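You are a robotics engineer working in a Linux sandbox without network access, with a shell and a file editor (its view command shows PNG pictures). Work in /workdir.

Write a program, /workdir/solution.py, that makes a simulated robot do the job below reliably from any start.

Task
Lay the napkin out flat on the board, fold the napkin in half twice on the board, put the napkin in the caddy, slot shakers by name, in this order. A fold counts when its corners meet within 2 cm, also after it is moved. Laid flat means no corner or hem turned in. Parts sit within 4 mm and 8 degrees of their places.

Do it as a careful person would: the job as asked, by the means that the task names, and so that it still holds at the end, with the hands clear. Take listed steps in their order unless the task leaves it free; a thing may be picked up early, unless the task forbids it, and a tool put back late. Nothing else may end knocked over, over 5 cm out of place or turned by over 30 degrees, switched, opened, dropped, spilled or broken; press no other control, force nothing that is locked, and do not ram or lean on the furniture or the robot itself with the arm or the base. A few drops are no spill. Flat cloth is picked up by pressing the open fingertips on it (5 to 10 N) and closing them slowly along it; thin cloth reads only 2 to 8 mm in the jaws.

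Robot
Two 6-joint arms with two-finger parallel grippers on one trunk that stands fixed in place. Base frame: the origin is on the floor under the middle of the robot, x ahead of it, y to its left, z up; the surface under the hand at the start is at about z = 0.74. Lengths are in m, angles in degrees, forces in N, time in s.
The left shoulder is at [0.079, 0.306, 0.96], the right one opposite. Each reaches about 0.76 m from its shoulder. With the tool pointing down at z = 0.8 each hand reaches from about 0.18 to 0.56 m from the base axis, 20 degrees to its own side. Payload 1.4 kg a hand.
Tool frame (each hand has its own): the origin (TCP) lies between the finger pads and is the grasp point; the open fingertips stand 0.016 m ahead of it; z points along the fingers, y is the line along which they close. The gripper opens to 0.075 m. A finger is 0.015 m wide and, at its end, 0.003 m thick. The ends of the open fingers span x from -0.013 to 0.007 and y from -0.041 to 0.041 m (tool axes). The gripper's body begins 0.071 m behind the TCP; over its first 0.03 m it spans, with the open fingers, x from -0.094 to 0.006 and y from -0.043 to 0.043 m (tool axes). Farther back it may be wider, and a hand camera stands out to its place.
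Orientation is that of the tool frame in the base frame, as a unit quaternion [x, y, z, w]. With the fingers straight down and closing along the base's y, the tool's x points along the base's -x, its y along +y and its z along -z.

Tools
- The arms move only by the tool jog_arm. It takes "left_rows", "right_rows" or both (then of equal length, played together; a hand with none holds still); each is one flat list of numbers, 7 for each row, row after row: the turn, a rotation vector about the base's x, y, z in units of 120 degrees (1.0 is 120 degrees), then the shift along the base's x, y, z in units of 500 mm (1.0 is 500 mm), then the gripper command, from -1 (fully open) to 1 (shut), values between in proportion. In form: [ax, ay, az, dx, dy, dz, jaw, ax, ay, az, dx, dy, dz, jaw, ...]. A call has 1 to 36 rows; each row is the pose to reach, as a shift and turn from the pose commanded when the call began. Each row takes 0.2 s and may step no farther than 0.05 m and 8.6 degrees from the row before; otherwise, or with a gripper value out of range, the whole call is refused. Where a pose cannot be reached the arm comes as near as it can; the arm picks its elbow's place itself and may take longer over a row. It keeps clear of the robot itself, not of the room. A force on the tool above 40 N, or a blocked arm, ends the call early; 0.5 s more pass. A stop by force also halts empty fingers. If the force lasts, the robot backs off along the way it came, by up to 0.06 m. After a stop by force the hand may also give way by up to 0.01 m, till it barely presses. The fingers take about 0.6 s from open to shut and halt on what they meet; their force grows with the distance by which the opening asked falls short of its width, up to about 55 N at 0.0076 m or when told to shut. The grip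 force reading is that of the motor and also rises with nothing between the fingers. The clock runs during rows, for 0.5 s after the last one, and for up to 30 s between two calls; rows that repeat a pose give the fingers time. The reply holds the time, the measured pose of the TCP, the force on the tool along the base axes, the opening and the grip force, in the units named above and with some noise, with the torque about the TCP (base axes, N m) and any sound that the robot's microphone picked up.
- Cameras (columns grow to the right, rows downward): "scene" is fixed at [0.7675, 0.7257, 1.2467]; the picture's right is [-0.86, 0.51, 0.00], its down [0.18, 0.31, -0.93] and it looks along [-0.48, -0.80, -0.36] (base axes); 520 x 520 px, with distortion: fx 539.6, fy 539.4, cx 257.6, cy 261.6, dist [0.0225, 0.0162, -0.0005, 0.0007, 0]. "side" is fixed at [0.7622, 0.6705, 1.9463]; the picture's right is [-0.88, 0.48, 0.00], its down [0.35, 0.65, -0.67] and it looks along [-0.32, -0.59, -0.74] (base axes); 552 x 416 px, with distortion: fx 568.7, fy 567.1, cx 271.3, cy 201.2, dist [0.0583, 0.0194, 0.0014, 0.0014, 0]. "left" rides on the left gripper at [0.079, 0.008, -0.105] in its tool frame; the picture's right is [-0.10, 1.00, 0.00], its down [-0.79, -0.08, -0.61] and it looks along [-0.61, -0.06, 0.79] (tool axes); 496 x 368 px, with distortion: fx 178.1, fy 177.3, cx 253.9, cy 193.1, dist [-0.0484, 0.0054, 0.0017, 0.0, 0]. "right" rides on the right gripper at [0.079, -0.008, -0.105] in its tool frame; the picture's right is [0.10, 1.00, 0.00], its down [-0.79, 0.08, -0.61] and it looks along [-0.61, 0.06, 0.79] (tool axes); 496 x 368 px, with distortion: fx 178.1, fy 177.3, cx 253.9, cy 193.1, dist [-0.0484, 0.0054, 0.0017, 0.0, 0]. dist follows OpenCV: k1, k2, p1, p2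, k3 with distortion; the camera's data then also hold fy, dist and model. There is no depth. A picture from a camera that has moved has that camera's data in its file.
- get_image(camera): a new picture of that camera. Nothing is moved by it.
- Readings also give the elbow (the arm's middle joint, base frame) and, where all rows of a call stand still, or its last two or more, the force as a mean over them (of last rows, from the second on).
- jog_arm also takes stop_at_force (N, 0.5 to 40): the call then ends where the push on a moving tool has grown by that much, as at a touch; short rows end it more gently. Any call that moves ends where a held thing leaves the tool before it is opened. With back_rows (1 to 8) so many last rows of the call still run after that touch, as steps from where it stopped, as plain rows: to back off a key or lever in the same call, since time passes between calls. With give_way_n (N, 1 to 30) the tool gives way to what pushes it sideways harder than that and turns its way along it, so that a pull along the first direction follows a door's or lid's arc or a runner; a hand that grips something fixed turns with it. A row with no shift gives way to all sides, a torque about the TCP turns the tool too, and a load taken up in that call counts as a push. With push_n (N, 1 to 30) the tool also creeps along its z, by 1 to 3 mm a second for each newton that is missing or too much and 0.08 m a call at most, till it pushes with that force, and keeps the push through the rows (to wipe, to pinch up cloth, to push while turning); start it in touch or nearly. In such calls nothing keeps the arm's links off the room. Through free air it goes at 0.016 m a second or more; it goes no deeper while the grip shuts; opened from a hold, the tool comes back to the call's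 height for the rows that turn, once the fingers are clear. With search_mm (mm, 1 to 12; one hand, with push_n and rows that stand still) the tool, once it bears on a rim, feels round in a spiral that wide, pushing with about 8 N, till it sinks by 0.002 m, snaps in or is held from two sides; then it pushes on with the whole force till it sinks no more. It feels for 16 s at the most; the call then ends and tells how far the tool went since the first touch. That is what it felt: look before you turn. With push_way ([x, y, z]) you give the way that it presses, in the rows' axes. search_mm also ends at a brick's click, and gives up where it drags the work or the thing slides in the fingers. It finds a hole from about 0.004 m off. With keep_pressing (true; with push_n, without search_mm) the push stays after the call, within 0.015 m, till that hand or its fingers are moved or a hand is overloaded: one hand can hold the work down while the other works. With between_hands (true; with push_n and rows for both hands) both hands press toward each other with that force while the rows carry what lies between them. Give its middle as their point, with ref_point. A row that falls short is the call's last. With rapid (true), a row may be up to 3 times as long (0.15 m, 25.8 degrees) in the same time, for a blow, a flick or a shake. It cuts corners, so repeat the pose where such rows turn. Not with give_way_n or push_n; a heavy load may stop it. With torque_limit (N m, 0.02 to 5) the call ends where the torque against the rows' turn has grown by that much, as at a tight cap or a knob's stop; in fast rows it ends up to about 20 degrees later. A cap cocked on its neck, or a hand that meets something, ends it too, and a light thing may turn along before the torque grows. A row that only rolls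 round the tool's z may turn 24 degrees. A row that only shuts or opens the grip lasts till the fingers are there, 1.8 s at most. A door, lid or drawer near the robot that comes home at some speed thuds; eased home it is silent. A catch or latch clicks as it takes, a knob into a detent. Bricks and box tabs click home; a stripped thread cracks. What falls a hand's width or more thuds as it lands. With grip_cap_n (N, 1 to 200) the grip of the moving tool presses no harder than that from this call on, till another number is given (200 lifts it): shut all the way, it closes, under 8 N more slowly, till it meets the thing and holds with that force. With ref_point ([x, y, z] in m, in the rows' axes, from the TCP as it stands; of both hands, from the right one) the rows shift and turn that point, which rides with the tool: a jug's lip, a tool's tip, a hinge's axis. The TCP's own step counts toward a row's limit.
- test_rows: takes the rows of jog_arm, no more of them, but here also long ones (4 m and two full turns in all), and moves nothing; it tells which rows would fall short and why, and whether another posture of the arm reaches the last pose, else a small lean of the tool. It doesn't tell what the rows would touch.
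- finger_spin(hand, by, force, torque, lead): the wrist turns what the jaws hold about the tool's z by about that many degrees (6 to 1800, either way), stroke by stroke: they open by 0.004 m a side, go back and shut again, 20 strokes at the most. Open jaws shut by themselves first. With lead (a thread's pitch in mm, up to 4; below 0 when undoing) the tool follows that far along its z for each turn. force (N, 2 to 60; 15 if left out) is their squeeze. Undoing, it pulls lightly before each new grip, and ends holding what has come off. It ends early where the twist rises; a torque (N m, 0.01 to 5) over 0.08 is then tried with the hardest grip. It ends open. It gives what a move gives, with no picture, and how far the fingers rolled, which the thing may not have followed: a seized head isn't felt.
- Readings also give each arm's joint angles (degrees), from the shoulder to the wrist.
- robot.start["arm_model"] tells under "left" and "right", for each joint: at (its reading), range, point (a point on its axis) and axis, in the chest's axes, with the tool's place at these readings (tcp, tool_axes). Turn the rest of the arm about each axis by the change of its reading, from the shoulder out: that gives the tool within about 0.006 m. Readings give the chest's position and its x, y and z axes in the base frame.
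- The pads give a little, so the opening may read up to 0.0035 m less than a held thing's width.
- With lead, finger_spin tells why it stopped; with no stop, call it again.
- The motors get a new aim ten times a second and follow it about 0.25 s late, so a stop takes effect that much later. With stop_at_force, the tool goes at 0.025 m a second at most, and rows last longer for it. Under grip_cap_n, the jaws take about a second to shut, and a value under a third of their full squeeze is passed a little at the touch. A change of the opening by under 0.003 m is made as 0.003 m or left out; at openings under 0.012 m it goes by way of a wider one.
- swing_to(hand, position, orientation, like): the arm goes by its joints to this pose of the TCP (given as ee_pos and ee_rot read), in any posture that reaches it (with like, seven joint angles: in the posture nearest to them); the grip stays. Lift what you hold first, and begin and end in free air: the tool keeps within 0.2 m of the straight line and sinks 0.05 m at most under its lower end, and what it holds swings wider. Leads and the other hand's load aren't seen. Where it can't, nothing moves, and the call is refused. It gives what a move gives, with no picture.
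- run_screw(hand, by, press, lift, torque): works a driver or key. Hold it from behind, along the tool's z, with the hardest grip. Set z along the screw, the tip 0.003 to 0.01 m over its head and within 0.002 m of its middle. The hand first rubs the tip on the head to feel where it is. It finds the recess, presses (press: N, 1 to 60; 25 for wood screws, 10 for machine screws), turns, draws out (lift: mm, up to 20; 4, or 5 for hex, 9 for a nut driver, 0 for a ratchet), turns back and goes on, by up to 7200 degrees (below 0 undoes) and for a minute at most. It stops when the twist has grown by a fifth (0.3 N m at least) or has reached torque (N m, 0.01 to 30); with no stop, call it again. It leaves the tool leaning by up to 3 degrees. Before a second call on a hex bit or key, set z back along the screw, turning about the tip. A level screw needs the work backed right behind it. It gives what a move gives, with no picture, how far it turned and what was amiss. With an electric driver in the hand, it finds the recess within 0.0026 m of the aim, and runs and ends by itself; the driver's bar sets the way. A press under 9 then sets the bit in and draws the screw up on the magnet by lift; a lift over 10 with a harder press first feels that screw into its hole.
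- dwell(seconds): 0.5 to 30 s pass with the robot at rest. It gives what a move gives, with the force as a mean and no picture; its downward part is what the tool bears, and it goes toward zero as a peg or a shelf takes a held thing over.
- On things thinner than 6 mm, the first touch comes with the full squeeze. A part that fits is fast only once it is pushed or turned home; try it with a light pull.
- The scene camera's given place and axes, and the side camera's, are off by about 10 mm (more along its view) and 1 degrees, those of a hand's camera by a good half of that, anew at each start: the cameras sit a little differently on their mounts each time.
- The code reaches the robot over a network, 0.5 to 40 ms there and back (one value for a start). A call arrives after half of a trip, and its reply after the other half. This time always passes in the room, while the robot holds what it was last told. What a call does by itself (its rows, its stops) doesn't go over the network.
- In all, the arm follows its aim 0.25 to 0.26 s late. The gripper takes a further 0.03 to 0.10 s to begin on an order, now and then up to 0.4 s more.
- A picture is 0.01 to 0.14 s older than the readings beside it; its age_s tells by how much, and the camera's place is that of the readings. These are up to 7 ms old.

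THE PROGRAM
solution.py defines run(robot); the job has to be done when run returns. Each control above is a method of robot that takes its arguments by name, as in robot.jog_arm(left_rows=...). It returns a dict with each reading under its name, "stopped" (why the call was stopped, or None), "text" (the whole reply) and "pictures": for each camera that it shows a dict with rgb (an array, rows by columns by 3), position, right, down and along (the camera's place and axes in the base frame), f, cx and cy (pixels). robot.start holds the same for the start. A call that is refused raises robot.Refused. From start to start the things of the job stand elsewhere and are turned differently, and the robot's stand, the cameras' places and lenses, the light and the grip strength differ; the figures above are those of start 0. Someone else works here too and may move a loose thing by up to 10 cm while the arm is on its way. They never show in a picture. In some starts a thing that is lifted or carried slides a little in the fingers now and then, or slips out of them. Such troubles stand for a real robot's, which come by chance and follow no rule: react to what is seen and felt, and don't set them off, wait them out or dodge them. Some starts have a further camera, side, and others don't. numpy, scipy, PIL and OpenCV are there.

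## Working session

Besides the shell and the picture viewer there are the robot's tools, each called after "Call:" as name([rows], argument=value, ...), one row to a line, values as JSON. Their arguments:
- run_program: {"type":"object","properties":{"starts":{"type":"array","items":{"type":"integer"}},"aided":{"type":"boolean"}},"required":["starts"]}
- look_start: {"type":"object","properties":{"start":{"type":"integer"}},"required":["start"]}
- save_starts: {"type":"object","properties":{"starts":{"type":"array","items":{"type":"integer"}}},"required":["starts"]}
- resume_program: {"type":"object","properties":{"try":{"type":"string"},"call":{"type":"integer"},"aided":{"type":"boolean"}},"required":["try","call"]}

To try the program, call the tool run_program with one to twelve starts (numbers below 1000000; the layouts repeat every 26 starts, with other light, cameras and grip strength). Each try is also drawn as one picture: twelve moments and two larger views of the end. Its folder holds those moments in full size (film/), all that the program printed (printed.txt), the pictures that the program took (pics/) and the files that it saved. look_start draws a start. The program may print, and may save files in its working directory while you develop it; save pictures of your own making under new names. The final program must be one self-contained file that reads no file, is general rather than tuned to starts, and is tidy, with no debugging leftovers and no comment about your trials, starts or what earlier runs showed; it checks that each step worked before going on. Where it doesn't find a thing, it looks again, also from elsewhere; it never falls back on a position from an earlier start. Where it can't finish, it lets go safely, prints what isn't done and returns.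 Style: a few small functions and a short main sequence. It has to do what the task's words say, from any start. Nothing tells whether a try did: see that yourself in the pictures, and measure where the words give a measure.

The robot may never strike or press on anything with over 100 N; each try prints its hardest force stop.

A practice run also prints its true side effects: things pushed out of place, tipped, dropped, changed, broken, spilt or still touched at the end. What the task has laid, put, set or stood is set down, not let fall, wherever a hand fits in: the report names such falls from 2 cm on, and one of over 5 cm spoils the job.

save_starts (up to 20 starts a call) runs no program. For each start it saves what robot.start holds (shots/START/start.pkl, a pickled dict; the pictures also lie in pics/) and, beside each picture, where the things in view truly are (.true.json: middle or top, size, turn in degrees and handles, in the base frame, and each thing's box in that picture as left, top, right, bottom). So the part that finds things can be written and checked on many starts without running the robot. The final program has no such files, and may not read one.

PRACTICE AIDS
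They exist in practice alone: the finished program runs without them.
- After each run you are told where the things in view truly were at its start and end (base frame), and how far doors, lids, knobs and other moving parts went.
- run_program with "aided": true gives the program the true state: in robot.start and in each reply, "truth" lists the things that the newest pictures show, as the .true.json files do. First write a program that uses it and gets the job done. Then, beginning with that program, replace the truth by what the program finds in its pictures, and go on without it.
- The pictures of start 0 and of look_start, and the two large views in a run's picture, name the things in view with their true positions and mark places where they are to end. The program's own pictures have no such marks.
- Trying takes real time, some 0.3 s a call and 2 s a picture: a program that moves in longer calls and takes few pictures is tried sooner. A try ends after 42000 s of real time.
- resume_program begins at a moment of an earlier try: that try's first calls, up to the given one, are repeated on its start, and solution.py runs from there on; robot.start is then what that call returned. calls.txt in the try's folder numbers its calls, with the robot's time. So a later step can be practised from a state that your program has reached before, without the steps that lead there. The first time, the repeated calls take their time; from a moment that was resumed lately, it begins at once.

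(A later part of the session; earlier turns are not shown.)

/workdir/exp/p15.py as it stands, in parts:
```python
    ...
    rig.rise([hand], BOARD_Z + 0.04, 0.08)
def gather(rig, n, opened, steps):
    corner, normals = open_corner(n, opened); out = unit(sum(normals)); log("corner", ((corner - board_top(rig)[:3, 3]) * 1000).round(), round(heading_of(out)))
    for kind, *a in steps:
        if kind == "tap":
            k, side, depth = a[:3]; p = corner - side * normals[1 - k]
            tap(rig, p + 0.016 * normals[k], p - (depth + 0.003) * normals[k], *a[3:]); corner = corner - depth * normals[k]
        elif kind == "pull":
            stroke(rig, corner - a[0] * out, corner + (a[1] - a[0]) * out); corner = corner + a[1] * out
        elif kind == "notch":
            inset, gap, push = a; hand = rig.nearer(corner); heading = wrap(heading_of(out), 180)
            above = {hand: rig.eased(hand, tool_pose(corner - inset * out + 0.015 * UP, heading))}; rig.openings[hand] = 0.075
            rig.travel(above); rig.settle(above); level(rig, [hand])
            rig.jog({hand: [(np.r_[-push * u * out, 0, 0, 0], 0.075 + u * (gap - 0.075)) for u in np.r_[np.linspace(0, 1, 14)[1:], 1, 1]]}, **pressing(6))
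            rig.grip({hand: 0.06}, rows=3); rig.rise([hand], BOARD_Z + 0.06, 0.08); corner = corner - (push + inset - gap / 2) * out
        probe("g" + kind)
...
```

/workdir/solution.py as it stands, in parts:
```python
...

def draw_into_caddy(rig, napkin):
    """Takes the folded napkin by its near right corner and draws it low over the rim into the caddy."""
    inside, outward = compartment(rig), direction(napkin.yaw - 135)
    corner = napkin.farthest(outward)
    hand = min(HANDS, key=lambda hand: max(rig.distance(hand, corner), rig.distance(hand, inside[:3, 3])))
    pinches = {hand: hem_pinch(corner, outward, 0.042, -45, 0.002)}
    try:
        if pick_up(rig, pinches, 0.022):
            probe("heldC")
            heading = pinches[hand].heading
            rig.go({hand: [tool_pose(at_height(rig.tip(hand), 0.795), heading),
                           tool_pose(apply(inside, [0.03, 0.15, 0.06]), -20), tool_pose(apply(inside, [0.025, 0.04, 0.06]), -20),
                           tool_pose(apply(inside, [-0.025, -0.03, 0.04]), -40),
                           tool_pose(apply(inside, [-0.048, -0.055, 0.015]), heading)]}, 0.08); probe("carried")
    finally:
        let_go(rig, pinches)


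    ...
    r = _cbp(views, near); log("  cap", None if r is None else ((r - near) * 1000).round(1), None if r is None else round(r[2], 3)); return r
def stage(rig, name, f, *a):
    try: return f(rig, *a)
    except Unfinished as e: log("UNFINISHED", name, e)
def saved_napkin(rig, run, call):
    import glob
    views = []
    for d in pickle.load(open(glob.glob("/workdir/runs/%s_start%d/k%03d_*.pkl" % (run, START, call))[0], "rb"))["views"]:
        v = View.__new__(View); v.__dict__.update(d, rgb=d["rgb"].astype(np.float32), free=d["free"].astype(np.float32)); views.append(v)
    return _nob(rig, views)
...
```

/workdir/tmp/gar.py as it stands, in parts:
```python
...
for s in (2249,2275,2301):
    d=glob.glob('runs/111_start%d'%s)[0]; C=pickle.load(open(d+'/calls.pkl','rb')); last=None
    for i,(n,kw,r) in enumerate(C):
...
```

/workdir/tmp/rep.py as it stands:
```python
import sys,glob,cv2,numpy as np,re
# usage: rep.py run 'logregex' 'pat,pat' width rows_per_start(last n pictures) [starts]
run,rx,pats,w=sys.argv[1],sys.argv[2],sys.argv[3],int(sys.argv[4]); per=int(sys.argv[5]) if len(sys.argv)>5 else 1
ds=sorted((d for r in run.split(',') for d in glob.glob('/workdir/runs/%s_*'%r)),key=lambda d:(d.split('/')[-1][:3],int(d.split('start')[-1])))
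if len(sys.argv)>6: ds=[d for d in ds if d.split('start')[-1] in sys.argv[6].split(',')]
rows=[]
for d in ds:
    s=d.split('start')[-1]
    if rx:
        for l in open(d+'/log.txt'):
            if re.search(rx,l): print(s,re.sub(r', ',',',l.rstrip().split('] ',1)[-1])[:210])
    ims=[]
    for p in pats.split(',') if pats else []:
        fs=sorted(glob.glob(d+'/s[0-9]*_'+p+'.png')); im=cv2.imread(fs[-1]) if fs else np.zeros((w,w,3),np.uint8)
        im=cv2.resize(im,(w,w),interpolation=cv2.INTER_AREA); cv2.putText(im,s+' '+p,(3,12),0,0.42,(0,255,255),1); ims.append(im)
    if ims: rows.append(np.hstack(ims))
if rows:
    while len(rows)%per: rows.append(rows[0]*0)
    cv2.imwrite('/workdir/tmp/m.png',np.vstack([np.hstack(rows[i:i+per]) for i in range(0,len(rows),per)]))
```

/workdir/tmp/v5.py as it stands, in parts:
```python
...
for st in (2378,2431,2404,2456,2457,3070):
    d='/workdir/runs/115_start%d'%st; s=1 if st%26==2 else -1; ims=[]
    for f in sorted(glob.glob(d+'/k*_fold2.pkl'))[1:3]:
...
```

View /workdir/tmp/m.png

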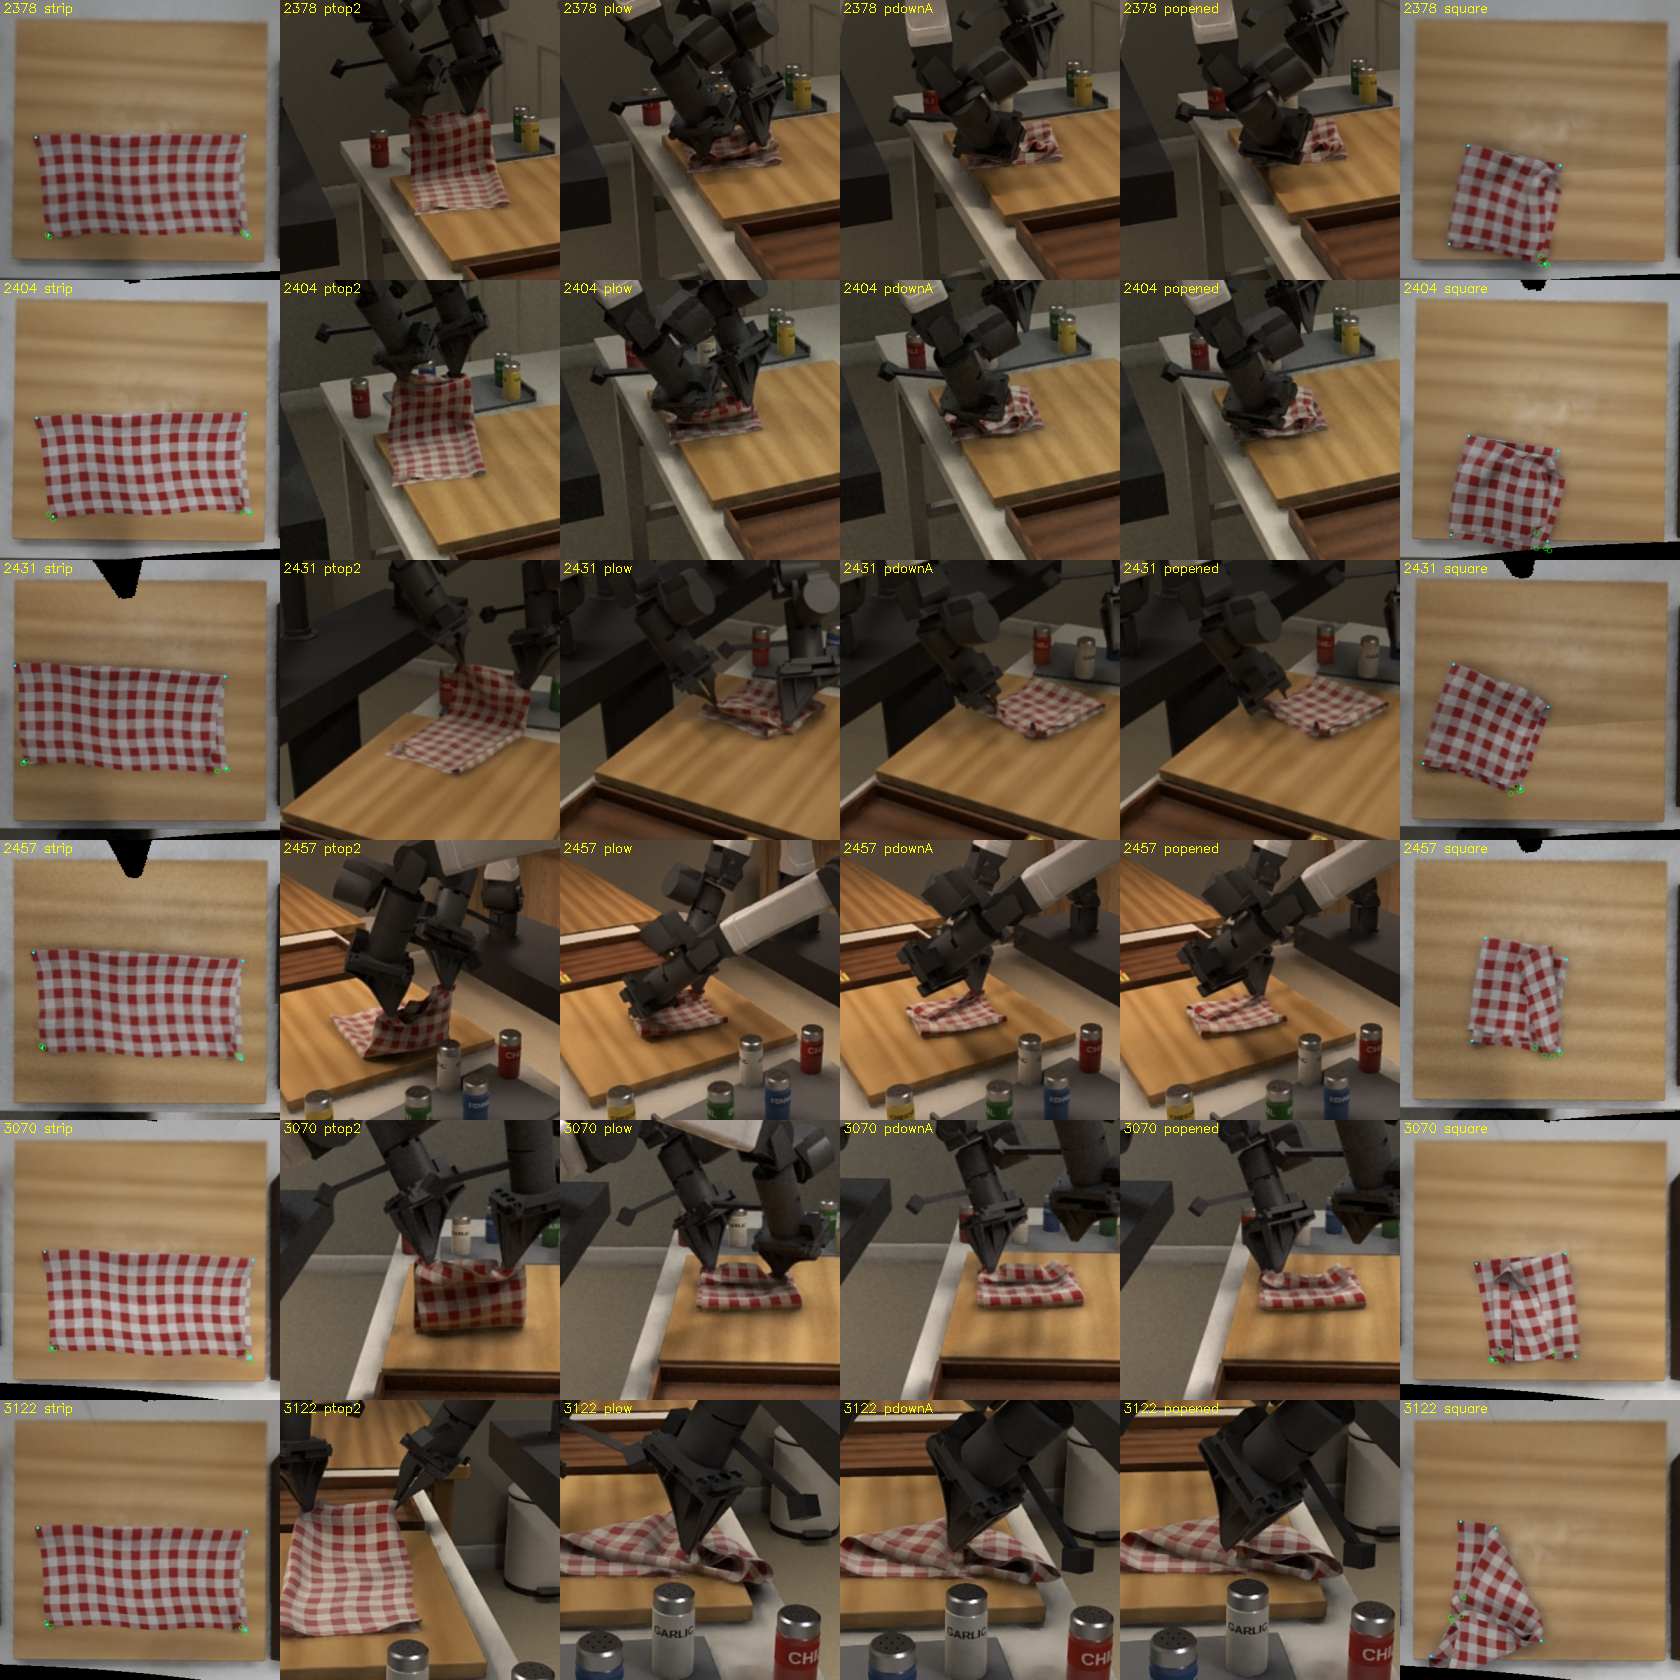

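```bash
cd /workdir && for r in $(ls runs | cut -c1-3 | sort -u | awk '$1>=84'); do n=$(ls -d runs/${r}_* | wc -l); echo "## $r ($n)"; for d in runs/${r}_*; do [ -f $d/log.txt ] && echo "$(grep -m1 -E '\] (V|variant) ' $d/log.txt | sed -E 's/^\[[^]]*\] //' | tr -d "' " | cut -c1-70) $(grep -E '\] =(square|caddy|carr[a-z]*|moved|swiv[a-z]*|tidy[a-z]*)' $d/log.txt | sed -E 's/^\[[^]]*\] =([a-z0-9]*).*spread ([0-9]+).*/\1:\2/' | tr '\n' ' ')"; done | grep -E ':[0-9]+ *$' | tr '\n' '|'; echo; done 2>/dev/null | grep -v '^$' | cut -c1-900 | tr '\n' ' ' | fold -w 4000
```

```text
## 084 (1) ## 085 (1) ## 086 (1) ## 087 (1) ## 088 (1) ## 089 (1) ## 090 (1) ## 091 (1) ## 092 (4)  square:309 | square:222 | square:325 | square:41 | ## 093 (6) ## 094 (9)  square:55 caddy:48 | square:52 caddy:57 | square:62 caddy:59 | square:190 caddy:192 | square:275 caddy:204 | square:59 caddy:62 | square:25 caddy:25 | square:73 caddy:86 | square:82 caddy:78 | ## 095 (12) V{l:(side,0.03,0.015),r:(side,0.03,0.015),d:0.055} square:40 |V{l:(side,0.045,0.015),r:(side,0.045,0.015),d:0.045,h:0.035} square:87 |V{l:(near,0.045,0.045),r:(near,0.045,0.045),d:0.045,rows:1} square:311 |V{l:(near,0.03,0.03),r:(near,0.03,0.03),d:0.045,rows:10} square:60 |V{l:(ridge,0.05,0.025),r:(ridge,0.05,0.025),d:0.045,end:-25} square:94 |V{l:(ridge,0.04,0.04),r:(ridge,0.04,0.04),d:0.045,end:25} square:92 |V{l:(diag,0.027,0),r:(diag,0.042,0),d:0.045} square:93 |V{l:(side,0.045,0.035),r:(side,0.045,0.035),d:0.028,slope:0.003} square:51 |V{l:(diag,0.027,0),r:(diag,0.027,0),wide1:1,h1:0.03,d:0.045,k:0.6} square:28 |V{l:(diag,0.042,0),r:(diag,0.056,0),d:0.045,h:0.025} square:112 |V{l:(diag,0.027,0),r:(diag,0.018,0),d:0.035} square:26 | ## 096 (12) V{r:(diag,0.018,0),d:0.035} square:101 |V{r:(diag,0.022,0),d:0.03} square:147 |V{r:(diag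,0.014,0),d:0.025} square:69 |V{r:(ridge,0.045,0.012),d:0.035,sweep:1} square:83 |V{r:(ridge,0.05,0.025),d:0.03,sweep:1} square:45 |V{r:(ridge,0.04,0.04),d:0.025,sweep:1} square:250 |V{r:(diag,0.018,0),d:0.035,end:-30} square:312 |V{r:(diag,0.022,25),d:0.03,end:-30} square:157 |V{r:(diag,0.022,-25),d:0.03,f:0.35} square:237 |V{r:(ridge,0.06,0.02),d:0.03,f:0.65} square:140 |V{r:(diag,0.014,0),d:0.045,sweep:1} square:191 |V{r:(diag,0.033,0),d:0.03,h:0.03} square:72 | ## 097 (12) V{bite:0.06} square:128 |V{bite:0.045,l:(ridge,0.045,0.012)} square:170 |V{bite:0.075} square:181 |V{f:0.35,l:(ridge,0.045,0.012)} square:54 |V{f:0.65} square:61 |V{low:1,l:(ridge,0.045,0.012)} square:64 |V{bite:0.075,f:0.4,speed:0.2} square:38 |V{f:0.2,l:(ridge,0.045,0.012)} square:255 |V{flip:1,yaw:90,inset:0.012} square:52 |V{flip:1,yaw:-90,inset:0.012,l:(ridge,0.045,0.012)} square:48 |V{flip:1,yaw:0,inset:0.015} square:24 |V{flip:1,d:0.036,f:0.35,k:1.0,h:0.02,l:(ridge,0.045,0.012)} square:99 | ## 098 (12) V{bite:0.035,bite2:0.07} square:48 |V{sign:1,bite:0.035,bite2:0.07} square:27 |V{inset:0.05,f:0.5} square:55 |V{sign:1,inset:0.05,f:0.5} square:38 |V{inset:0.012,pull:0.003} square:41 |V{sign:1,inset:0.012,pull:-0.005,f:0.35} square:43 |V{extra:0.09,dwell:1,f:0.35} square:239 |V{sign:1,extra:0.07,dwell:1} square:102 |V{} square:58 |V{sign:1} square:48 | ## 099 (1) variantd=0.038 square:67 | ## 100 (1) variantd=0.03,slope=0 square:82 | ## 101 (1) variantd=0.022,slope=0.004 square:25 | ## 102 (12) V{f:0.5} square:103 |V{f:0.42} square:34 |V{f:0.375} square:33 |V{f:0.5,force:10,step:0.003} square:62 |V{f:0.42,force:10,step:0.003} square:35 |V{f:0.45,twice:0.03} square:87 |V{f:0.45,force:5} square:68 |V{f:0.45,twice:0.02,speed:0.06} square:44 |V{flip:1,f:0.4,d:0.026} square:254 |V{flip:1,f:0.375,d:0.023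,k:0.8} square:317 | ## 103 (12) V{order:abcde,f:0.38} square:32 |V{order:bcdef,f:0.38,pre:0.042,p:{first:left}} square:109 |V{order:cdefa,f:0.38,p:{inset:0.026,bite:0.056}} square:92 |V{order:defab,f:0.38,pre:0.042} square:85 |V{order:efabc,f:0.38,p:{first:left}} square:65 |V{order:fabcd,f:0.38,pre:0.042,p:{inset:0.026,bite:0.056}} square:293 |V{order:abcde,f:0.45} square:73 |V{order:bcdef,f:0.45,pre:0.042,p:{first:left}} square:92 |V{order:defab,f:0.45,pre:0.042} square:279 |V{order:efabc,f:0.45,p:{first:left}} square:46 |V{order:fabcd,f:0.45,pre:0.042,p:{inset:0.026,bite:0.056}} square:61 | ## 104 (6) ## 105 (12) V{} square:309 |V{p:{right_pinch:(push,0.025),right:(-0.014,0.0,0),left:(-0.002,0.0,0) square:203 |V{drag:0.12} square:308 |V{p:{right_pinch:(push,0.025),right:(-0.014,0.0,0),left:(-0.002,0.0,0) square:15 |V{drag:0.08,E:(hem,0.03,0.015)} square:319 |V{p:{right_pinch:(push,0.025),right:(-0.014,0.0,0),left:(-0.002,0.0,0) square:327 |V{yaw:0,dr
ag:0.1} square:312 |V{drag:0.1,A:(pleat,0.018,0.056)} square:309 |V{p:{right_pinch:(push,0.025),right:(-0.014,0.0,0),left:(-0.002,0.0,0) square:318 | ## 106 (12) V{end:(35,35,-60),E:(hem,0.026,0.018)} square:201 |V{end:(-45,40,-80),z:0.028} square:243 |V{} square:23 |V{E:(hem,0.026,0.018)} square:272 |V{end:(35,35,-60)} square:78 |V{end:(-45,40,-80)} square:48 |V{end:(0,55,-55),E:(hem,0.026,0.018)} square:221 |V{z:0.032} square:39 |V{end:(35,35,-60),z:0.032} square:96 |V{end:(-90,25,-45),E:(pleat,0.016,0.052)} square:317 |V{end:(0,25,-30),E:(hem,0.022,0.015)} square:230 | ## 107 (12) V{carry:open,yaw:20} square:308 |V{carry:open} square:244 |V{carry:open} square:59 caddy:230 |V{carry:open,hang:1} square:67 |V{yaw:90} square:71 |V{carry:open,P:(0.024,0.075)} square:185 |V{} square:38 caddy:38 |V{carry:open,hang:1} square:30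 caddy:229 |V{yaw:90,carry:open} square:40 caddy:38 |V{yaw:45,carry:open,hang:1,P:(0.024,0.075)} square:86 |V{lean:22,d:0.027} square:264 |V{hang:1} square:42 caddy:36 | ## 108 (12) V[g] square:89 tidy:97 tidy:107 |V[g,steps] square:79 tidy:80 tidy:85 |V[g] square:61 tidy:67 tidy:73 |V[g] square:121 |V[g] square:113 |V[g] square:41 tidy:29 tidy:25 |V[g] square:48 tidy:42 tidy:48 |V[g] square:34 tidy:29 tidy:24 |V[g,steps] square:30 tidy:36 tidy:27 |V[g,steps] square:224 | ## 109 (12) V{comp:1,carry:open} square:57 caddy:254 |V{hang:1} square:103 |V{carry:open} square:29 caddy:261 |V{comp:1,hang:1} square:164 |V{hang:1} square:101 |V{comp:1,carry:open} square:86 |V{hang:1} square:44 caddy:87 |V{} square:42 caddy:42 |V{comp:1} square:33 caddy:33 |V{comp:1,hang:1} square:39 caddy:76 |V{comp:1,hang:1} square:24 caddy:23 |V{comp:1} square:30 caddy:31 | ## 110 (12) V{hem:0.027,brush:wide,z:0.035,carry:side} square:148 |V{drape:1,hem:0.027,carry:side} square:222 |V{brush:run,z:0.04,yaw:(-40,-40),carry:pleat} square:49 |V{drape:1,hem:0.027,carry:pleat} square:46 caddy:83 |V{brush:wide,yaw:(-40,-40),carry:top} square:115 |V{drape:1,carry:side} square:52 caddy:90 |V{hem:0.022,brush:loose,pitch:20,carry:pleat} square:120 |V{hem:0.027,brush:loose,carry:side} square:175 |V{hem:0.027,brush:run,z:0.06,carry:pleat} square:276 |V{drape:1,carry:top} square:151 | ## 111 (12) V{hem:0.042,g:[(D,0.008),(P,0.0)],carry:hem} square:269 |V{g:[(V,0.008),(U,0.008)],carry:closed} square:27 caddy:15 |V{g:[(P,0.0),(D,0.008)],carry:pleat} square:29 caddy:33 |V{hem:0.042,g:[(V,0.008),(U,0.008)],carry:pleat} square:29 caddy:28 |V{g:[(P,0.0)],carry:diag} square:31 caddy:26 |V{hem:0.042,g:[(U,0.008),(V,0.008)],carry:closed} square:106 |V{hem:0.032,g:[(P,0.0)],carry:closed} square:37 caddy:27 |V{g:[(D,0.008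),(P,0.0)],carry:hem} square:182 |V{hem:0.032,g:[(D,0.008),(P,0.0)],carry:diag} square:73 caddy:67 |V{hem:0.042,g:[(P,0.0),(D,0.008)],carry:hem} square:135 |V{g:[(P,0.0),(D,0.008)],carry:closed} square:25 caddy:26 |V{g:[(U,0.008),(V,0.008)],carry:pleat} square:67 caddy:29 | ## 112 (12) V{span:0.118,lands:2,unlean:1,irons:(pat,across),carry:line} square:34 caddy:48 |V{span:0.108,lands:2,unlean:0,irons:(across,along),carry:diamond} square:57 caddy:57 |V{span:0.128,lands:1,unlean:0,irons:(along,across),carry:side} square:43 caddy:45 |V{span:0.128,lands:2,unlean:0,irons:(along,across),carry:line} square:23 caddy:47 |V{span:0.118,lands:1,unlean:1,irons:(pat,across),carry:diamond} square:37 caddy:45 |V{span:0.108,lands:1,unlean:0,irons:(pat,across),carry:line} square:30 caddy:63 |V{span:0.108,lands:2,unlean:1,irons:(across,along),carry:side} square:76 |V{span:0.128,lands:2,unlean:1,irons:(across,along),carry:diamond} square:61 caddy:65 | ## 113 (1) variantdrift=0 square:64 | ## 114 (1) variantdrift=0.4 square:59 | ## 115 (12) V{A:(push,0.026),low:1,lean:45} square:20 |V{A:(push,0.038),low:1} square:36 |V{A:(hem,0.024),E:0.022} square:35 |V{A:(push,0.03)} square:17 |V{A:(push,0.019),low:1,lean:15} square:36 |V{A:(hem,0.02),low:1} square:45 |V{A:(push,0.023),low:1} square:100 |V{A:(push,0.03),low:1} square:100 |V{A:(push,0.038),low:1,E:0.035} square:7
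5 |V{A:(pleat,0.035),low:1,lean:45,z:0.028} square:44 | ## 116 (12) ## 117 (12) 
```

```bash
cd /workdir && python3 - <<'EOF'
import re
s=open('runs/111_start'+sorted(__import__('os').listdir('runs'))[[d[:3] for d in sorted(__import__('os').listdir('runs'))].index('111')].split('start')[1]+'/solution.py').read()
i=s.rindex('def draw_into_caddy') if 'def draw_into_caddy' in s else 0
j=s.index('def gather') if 'def gather' in s else None
print([m.group(1) for m in re.finditer(r'^def (\w+)', s[s.index('def saved_napkin') if 'def saved_napkin' in s else s.index('def stage'):], re.M)])
EOF
grep -n "carry" exp/p17.py | cut -c1-200 | head; sed -n '/^def gather/,/^VARIANTS/p' exp/p17.py | cut -c1-240 | head -70
```

```text
['saved_napkin', 'at_call', 'turned_about', 'swivel', 'turn_strip', 'grip_on', 'on_outline', 'open_corner', 'take_end', 'hands_at', 'lower_corner', 'drape2', 'close_up', 'nip', 'gather', 'carry', 'experiment']
127:def carry(rig, n, opened, V):
131:    kind = V.get("carry", "side")
144:VARIANTS = {2758: dict(hem=0.027, brush="loose", carry="side"), 2784: dict(hem=0.027, brush="wide", carry="top"), 2810: dict(hem=0.027, brush="run", z=0.06, carry="pleat"),
145:            2836: dict(brush="loose", carry="side"), 2862: dict(drape=1, carry="top"), 2197: dict(drape=1, carry="side"),
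146:            2223: dict(hem=0.022, brush="loose", pitch=20, carry="pleat"), 2170: dict(drape=1, hem=0.027, carry="pleat"), 2196: dict(brush="wide", yaw=(-40, -40), carry="top"),
147:            2035: dict(hem=0.027, brush="wide", z=0.035, carry="side"), 2061: dict(drape=1, hem=0.027, carry="side"), 2087: dict(brush="run", z=0.04, yaw=(-40, -40), carry="pleat")}
163:    if spread(truth("napkin", "own_corners")) < 70: carry(rig, n, opened, V); result(rig, "caddy")
```

```bash
cd /workdir && d=$(ls -d runs/111_* | head -1); sed -n '/^def nip/,$p' $d/solution.py | cut -c1-230 | grep -v '^VARIANTS\|^            [0-9]*: dict' | head -75; for d in runs/111_*; do echo "$d $(grep -E '\] =(square|gath|tidy|caddy|g)' $d/log.txt | sed -E 's/^\[[^]]*\] =([a-zA-Z0-9]*).*spread ([0-9]+).*/\1:\2/' | tr '\n' ' ') $(grep -m1 '\] V' $d/log.txt | cut -c1-100)"; done
```

```text
def nip(rig, hand, pinch, closed, tag):
    T = pinch.pose(rig, hand); rig.openings[hand] = pinch.bite
    if rig.travel({hand: shifted(T, 0.02 * UP)}): return
    rig.settle({hand: shifted(T, 0.02 * UP)}); level(rig, [hand])
    rig.jog({hand: pinch.rows(np.r_[np.linspace(pinch.bite, closed, int((pinch.bite - closed) / 0.0042) + 1), closed, closed])}, **pressing(7)); probe("h" + tag)
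    if closed < 0.013: rig.jog({hand: pinch.rows(np.array([closed, 0.018, 0.018]))})
    rig.rise([hand], BOARD_Z + 0.06, 0.06); probe("g" + tag)
def gather(rig, n, steps):
    corner, normals = open_corner(n, 135); out = unit(sum(normals)); hand = rig.nearer(corner); b = rig.bearing(hand, corner)
    for kind, closed in steps:
        if kind == "P": pinch = pleat(corner, -out, b, 0.027, 0.072)
        elif kind == "D": pinch = hem_pinch(corner - 0.004 * out, out, 0.055, b)
        else:
            k = "UV".index(kind); pinch = hem_pinch(corner - 0.02 * normals[1 - k], normals[k], 0.052, b)
        nip(rig, hand, pinch, closed, kind)
def carry(rig, n, V):
    hand = "right"; inside = compartment(rig); kind = V["carry"]; angle = -90 if kind == "closed" else 90
    goal = onto_board(rig, np.array([min(inside[0, 3] + 0.08, 0.47), inside[1, 3], BOARD_Z]), 0.105)
    swivel(rig, n, np.array([0.16, 0.16]), n.yaw, angle - n.yaw, goal); TAG[0] = "slid"; n = see_napkin(rig); result(rig, "slid")
    corner, normals = open_corner(n, -135); out = unit(sum(normals))
    if kind == "closed": pinch = hem_pinch(n.farthest(out), out, 0.04, -45)
    elif kind == "hem": pinch = hem_pinch(corner - 0.028 * normals[1], normals[0], 0.06, 0)
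    elif kind == "diag": pinch = hem_pinch(corner - 0.006 * out, out, 0.063, -45)
    else: pinch = pleat(corner, -out, 45, 0.033, 0.075)
    if pick_up(rig, {hand: pinch}, 0.022):
        probe("heldC"); T = rig.tool(hand); tip = rig.tip(hand); back = corner - pinch.middle - pinch.drift * pinch.bite
        end = apply(inside, [-0.09, -0.09, 0]) - back; along = lambda t, z: at_height(tip + t * (end - tip), z)
        h = V.get("h", 0.795)
        rig.go({hand: [shifted(T, p - tip) for p in (along(0.03, h), along(0.8, h), along(1, 0.762))]}, 0.07); probe("carried")
    rig.jog({hand: pinch.rows(np.r_[0, np.linspace(0.013, 0.035, 4), 0.035])}); rig.rise([hand], CLEAR_Z, 0.1); rig.busy.clear(); rig.openings[hand] = 0.0
    v = rig.look_at(hand, inside[:3, 3], 0.97, 0); note(rig, "caddy", [v], None, inside[:3, 3]); result(rig, "caddy")
    inside = compartment(rig); signs = np.array([1, 1, 0]) * (1 if kind == "closed" else -1)
    for k, (a, stop) in enumerate(V.get("funnel", [(0.055, 0.035), (0.04, 0.022)])):
        C = apply(np.linalg.inv(inside), truth_now(rig)) * signs
        if spread(C) > 90: break
        start, end = apply(inside, (C.max(0) - a) * signs), apply(inside, (np.array([0.123, 0.1215, 0]) - stop) * signs)
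        stroke(rig, start + 0.006 * UP, end)
        rig.rise([hand], CLEAR_Z); v = rig.look_at(hand, inside[:3, 3], 0.97, 0); note(rig, "corner%d" % k, [v], None, inside[:3, 3]); result(rig, "cornered")

P, D, U, W = ("P", 0.0), ("D", 0.008), ("U", 0.008), ("V", 0.008)
def experiment(robot):
    V = VARIANTS[START]; log("V", V); CAP[0] = 200
    PAR.update(dict(left=(0.002, 0.013, 0), right=(-0.005, -0.004, 0)) if V.get("hem") else dict(left=(0.002, 0.018, 0), right=(-0.005, 0.001, 0)))
    rig = Rig(robot); survey(rig); RIG[:] = [rig]
    n = lay_flat(rig); log("FLAT"); CAP[0] = 480
    while not fold_by_corners(rig, push_away(rig, n)): n = lay_flat(rig)
    TAG[0] = "strip"; n = see_napkin(rig); result(rig, "strip")
    TAG[0] = "turned"; n = turn_strip(rig, n)
    TAG[0] = "fold2"; drape2(rig, *take_end(rig, n, V), V)
    TAG[0] = "square"; n = see_napkin(rig); result(rig, "square")
    if spread(truth("napkin", "own_corners")) > 90: return
    gather(rig, n, V["g"]); close_up(rig, open_corner(n, 135)[0], "near2")
    TAG[0] = "fixed"; n = see_napkin(rig); result(rig, "fixed")
    carry(rig, n, V)
runs/111_start2113 square:269  [0 0s] V {'hem': 0.042, 'g': [('D', 0.008), ('P', 0.0)], 'carry': 'hem'}
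runs/111_start2139 square:27 caddy:15  [0 0s] V {'g': [('V', 0.008), ('U', 0.008)], 'carry': 'closed'}
runs/111_start2165 square:29 caddy:33  [0 0s] V {'g': [('P', 0.0), ('D', 0.008)], 'carry': 'pleat'}
runs/111_start2222 square:29 caddy:28  [0 0s] V {'hem': 0.042, 'g': [('V', 0.008), ('U', 0.008)], 'carry': 'pleat'}
runs/111_start2248 square:31 caddy:26  [0 0s] V {'g': [('P', 0.0)], 'carry': 'diag'}
runs/111_start2249 square:106  [0 0s] V {'hem': 0.042, 'g': [('U', 0.008), ('V', 0.008)], 'carry': 'closed'}
runs/111_start2274 square:37 caddy:27  [0 0s] V {'hem': 0.032, 'g': [('P', 0.0)], 'carry': 'closed'}
runs/111_start2275 square:182  [0 0s] V {'g': [('D', 0.008), ('P', 0.0)], 'carry': 'hem'}
runs/111_start2301 square:73 caddy:67  [0 0s] V {'hem': 0.032, 'g': [('D', 0.008), ('P', 0.0)], 'carry': 'diag'}
runs/111_start2888 square:135  [0 0s] V {'hem': 0.042, 'g': [('P', 0.0), ('D', 0.008)], 'carry': 'hem'}
runs/111_start2914 square:25 caddy:26  [0 0s] V {'g': [('P', 0.0), ('D', 0.008)], 'carry': 'closed'}
runs/111_start2940 square:67 caddy:29  [0 0s] V {'g': [('U', 0.008), ('V', 0.008)], 'carry': 'pleat'}
```

```bash
cd /workdir && for d in runs/111_*; do echo "$(basename $d | cut -c10-) $(grep -E '\] =(square|fixed|slid|caddy|corner)' $d/log.txt | sed -E 's/^\[[^]]*\] =([a-zA-Z0-9]*).*spread ([0-9]+).*/\1:\2/' | tr '\n' ' ') $(grep -m1 '\] V' $d/log.txt | cut -c10-100)"; done;  for d in runs/112_*; do echo "$(basename $d | cut -c10-) $(grep -E '\] =' $d/log.txt | grep -v strip | sed -E 's/^\[[^]]*\] =([a-zA-Z0-9]*).*spread ([0-9]+).*/\1:\2/' | tr '\n' ' ')"; done; python3 tmp/rep.py 111 '' 'square,fixed,slid,pheldC,pcarried,caddy' 260 1 2139,2165,2222,2248,2274,2914
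```

```text
2113 square:269  {'hem': 0.042, 'g': [('D', 0.008), ('P', 0.0)], 'carry': 'hem'}
2139 square:27 fixed:16 slid:16 caddy:15 cornered:26  {'g': [('V', 0.008), ('U', 0.008)], 'carry': 'closed'}
2165 square:29 fixed:44 slid:35 caddy:33 cornered:32 cornered:33  {'g': [('P', 0.0), ('D', 0.008)], 'carry': 'pleat'}
2222 square:29 fixed:28 slid:29 caddy:28 cornered:27 cornered:26  {'hem': 0.042, 'g': [('V', 0.008), ('U', 0.008)], 'carry': 'pleat'}
2248 square:31 fixed:35 slid:28 caddy:26 cornered:36 cornered:58  {'g': [('P', 0.0)], 'carry': 'diag'}
2249 square:106  {'hem': 0.042, 'g': [('U', 0.008), ('V', 0.008)], 'carry': 'closed'}
2274 square:37 fixed:19 slid:21 caddy:27 cornered:23 cornered:37  {'hem': 0.032, 'g': [('P', 0.0)], 'carry': 'closed'}
2275 square:182  {'g': [('D', 0.008), ('P', 0.0)], 'carry': 'hem'}
2301 square:73 fixed:55 slid:62 caddy:67 cornered:43 cornered:48  {'hem': 0.032, 'g': [('D', 0.008), ('P', 0.0)], 'carry': 'diag'}
2888 square:135  {'hem': 0.042, 'g': [('P', 0.0), ('D', 0.008)], 'carry': 'hem'}
2914 square:25 fixed:19 slid:28 caddy:26 cornered:29 cornered:27  {'g': [('P', 0.0), ('D', 0.008)], 'carry': 'closed'}
2940 square:67 fixed:67 slid:67 caddy:29 cornered:31 cornered:35  {'g': [('U', 0.008), ('V', 0.008)], 'carry': 'pleat'}
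2191 turned:314 turned:262 turned:267 square:34 fixed:47 caddy:48 
2217 turned:316 turned:318 square:57 fixed:57 caddy:57 
2243 turned:316 turned:284 turned:282 square:43 fixed:44 caddy:45 
2300 turned:306 square:23 fixed:60 caddy:47 
2326 turned:314 square:37 fixed:49 caddy:45 
2327 turned:262 square:30 fixed:33 caddy:63 
2352 turned:275 turned:267 square:76 
2353 turned:310 square:61 fixed:61 caddy:65 
2379     TAG[0] = name[:11]; return f(*a, **k) 
2966 turned:352 turned:351 turned:349     TAG[0] = name[:11]; return f(*a, **k) 
2992 turned:307 turned:305 turned:303     TAG[0] = name[:11]; return f(*a, **k) 
3018 turned:301 turned:316 turned:305     TAG[0] = name[:11]; return f(*a, **k) 
```

View /workdir/tmp/m.png

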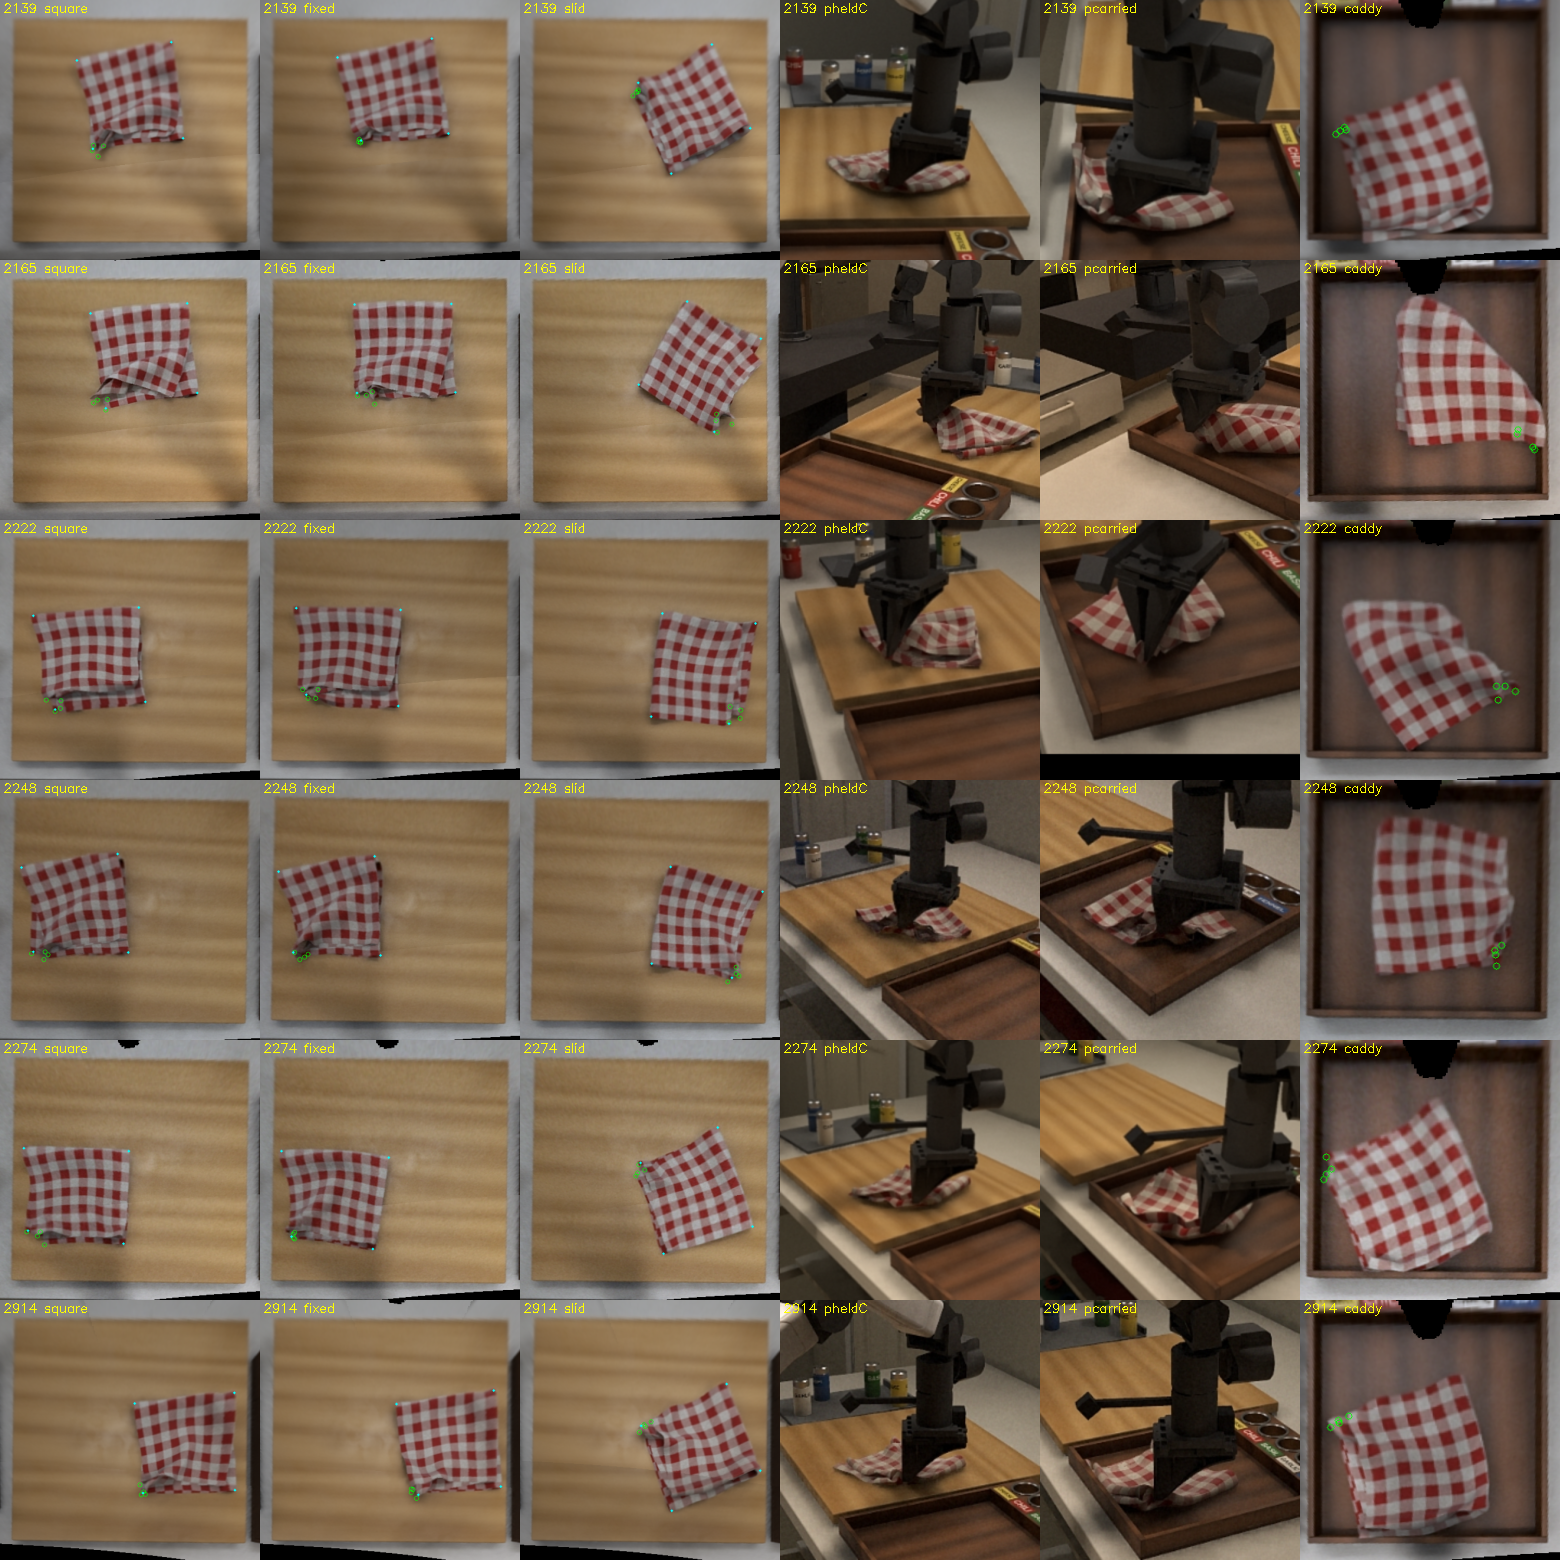

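```bash
cd /workdir && grep -H "#heldA" runs/115_*/log.txt | sed -E 's/runs\/115_start//; s/\/log.txt:\[[^]]*\]//' | tr -d ',' | cut -c1-150; python3 tmp/rep.py 115 '' 'heldA,top2' 330 2 2378,2431,2404,3044,3070,3096,3122,2457
```

```text
2378 #heldA [[-152 -166 1] [-134 128 10] [-135 127 22] [-146 -155 2]] tips [[-251 726 207] [-134 128 7]] [0.0384 0.0019]
2404 #heldA [[-148 -171 1] [-124 117 9] [-133 108 5] [-144 -159 2]] tips [[-250 726 206] [-129 111 5]] [0.0384 0.0023]
2430 #heldA [[-135 -156 1] [-122 140 12] [-129 133 20] [-132 -148 2]] tips [[-250 725 208] [-115 138 6]] [0.0393 0.0018]
2431 #heldA [[-111 -130 1] [-80 159 16] [-78 160 24] [-114 -114 1]] tips [[-167 779 209] [-76 161 9]] [0.0385 0.0022]
2456 #heldA [[-144 -155 1] [-121 148 8] [-125 144 17] [-140 -147 2]] tips [[-249 725 208] [-122 147 6]] [0.039 0.002]
2457 #heldA [[-123 -157 1] [-101 138 14] [-109 137 23] [-123 -146 1]] tips [[-170 776 207] [-96 139 10]] [0.0388 0.0023]
2483 #heldA [[-111 -159 1] [-109 148 19] [-116 153 20] [-116 -146 2]] tips [[-166 777 207] [-102 139 12]] [0.0387 0.0022]
2483 #heldA [[-116 -146 1] [-110 161 22] [-116 166 21] [-121 -132 2]] tips [[-169 778 207] [-106 153 13]] [0.0346 0.0022]
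3044 #heldA [[-99 -207 1] [-141 101 1] [-140 95 6] [-94 -175 3]] tips [[-89 -179 4] [-239 -597 207]] [0.0022 0.0449]
3070 #heldA [[-137 -161 1] [-142 134 1] [-142 126 2] [-132 -166 15]] tips [[-137 -159 6] [-240 -594 207]] [0.0019 0.0451]
3096 #heldA [[-109 -134 2] [-116 152 1] [-119 142 8] [-122 -138 0]] tips [[-106 -133 5] [-237 -595 207]] [0.0021 0.0447]
3122 #heldA [[-139 -163 2] [-132 147 1] [-137 139 12] [-131 -156 18]] tips [[-132 -156 4] [-239 -596 209]] [0.0018 0.045]
```

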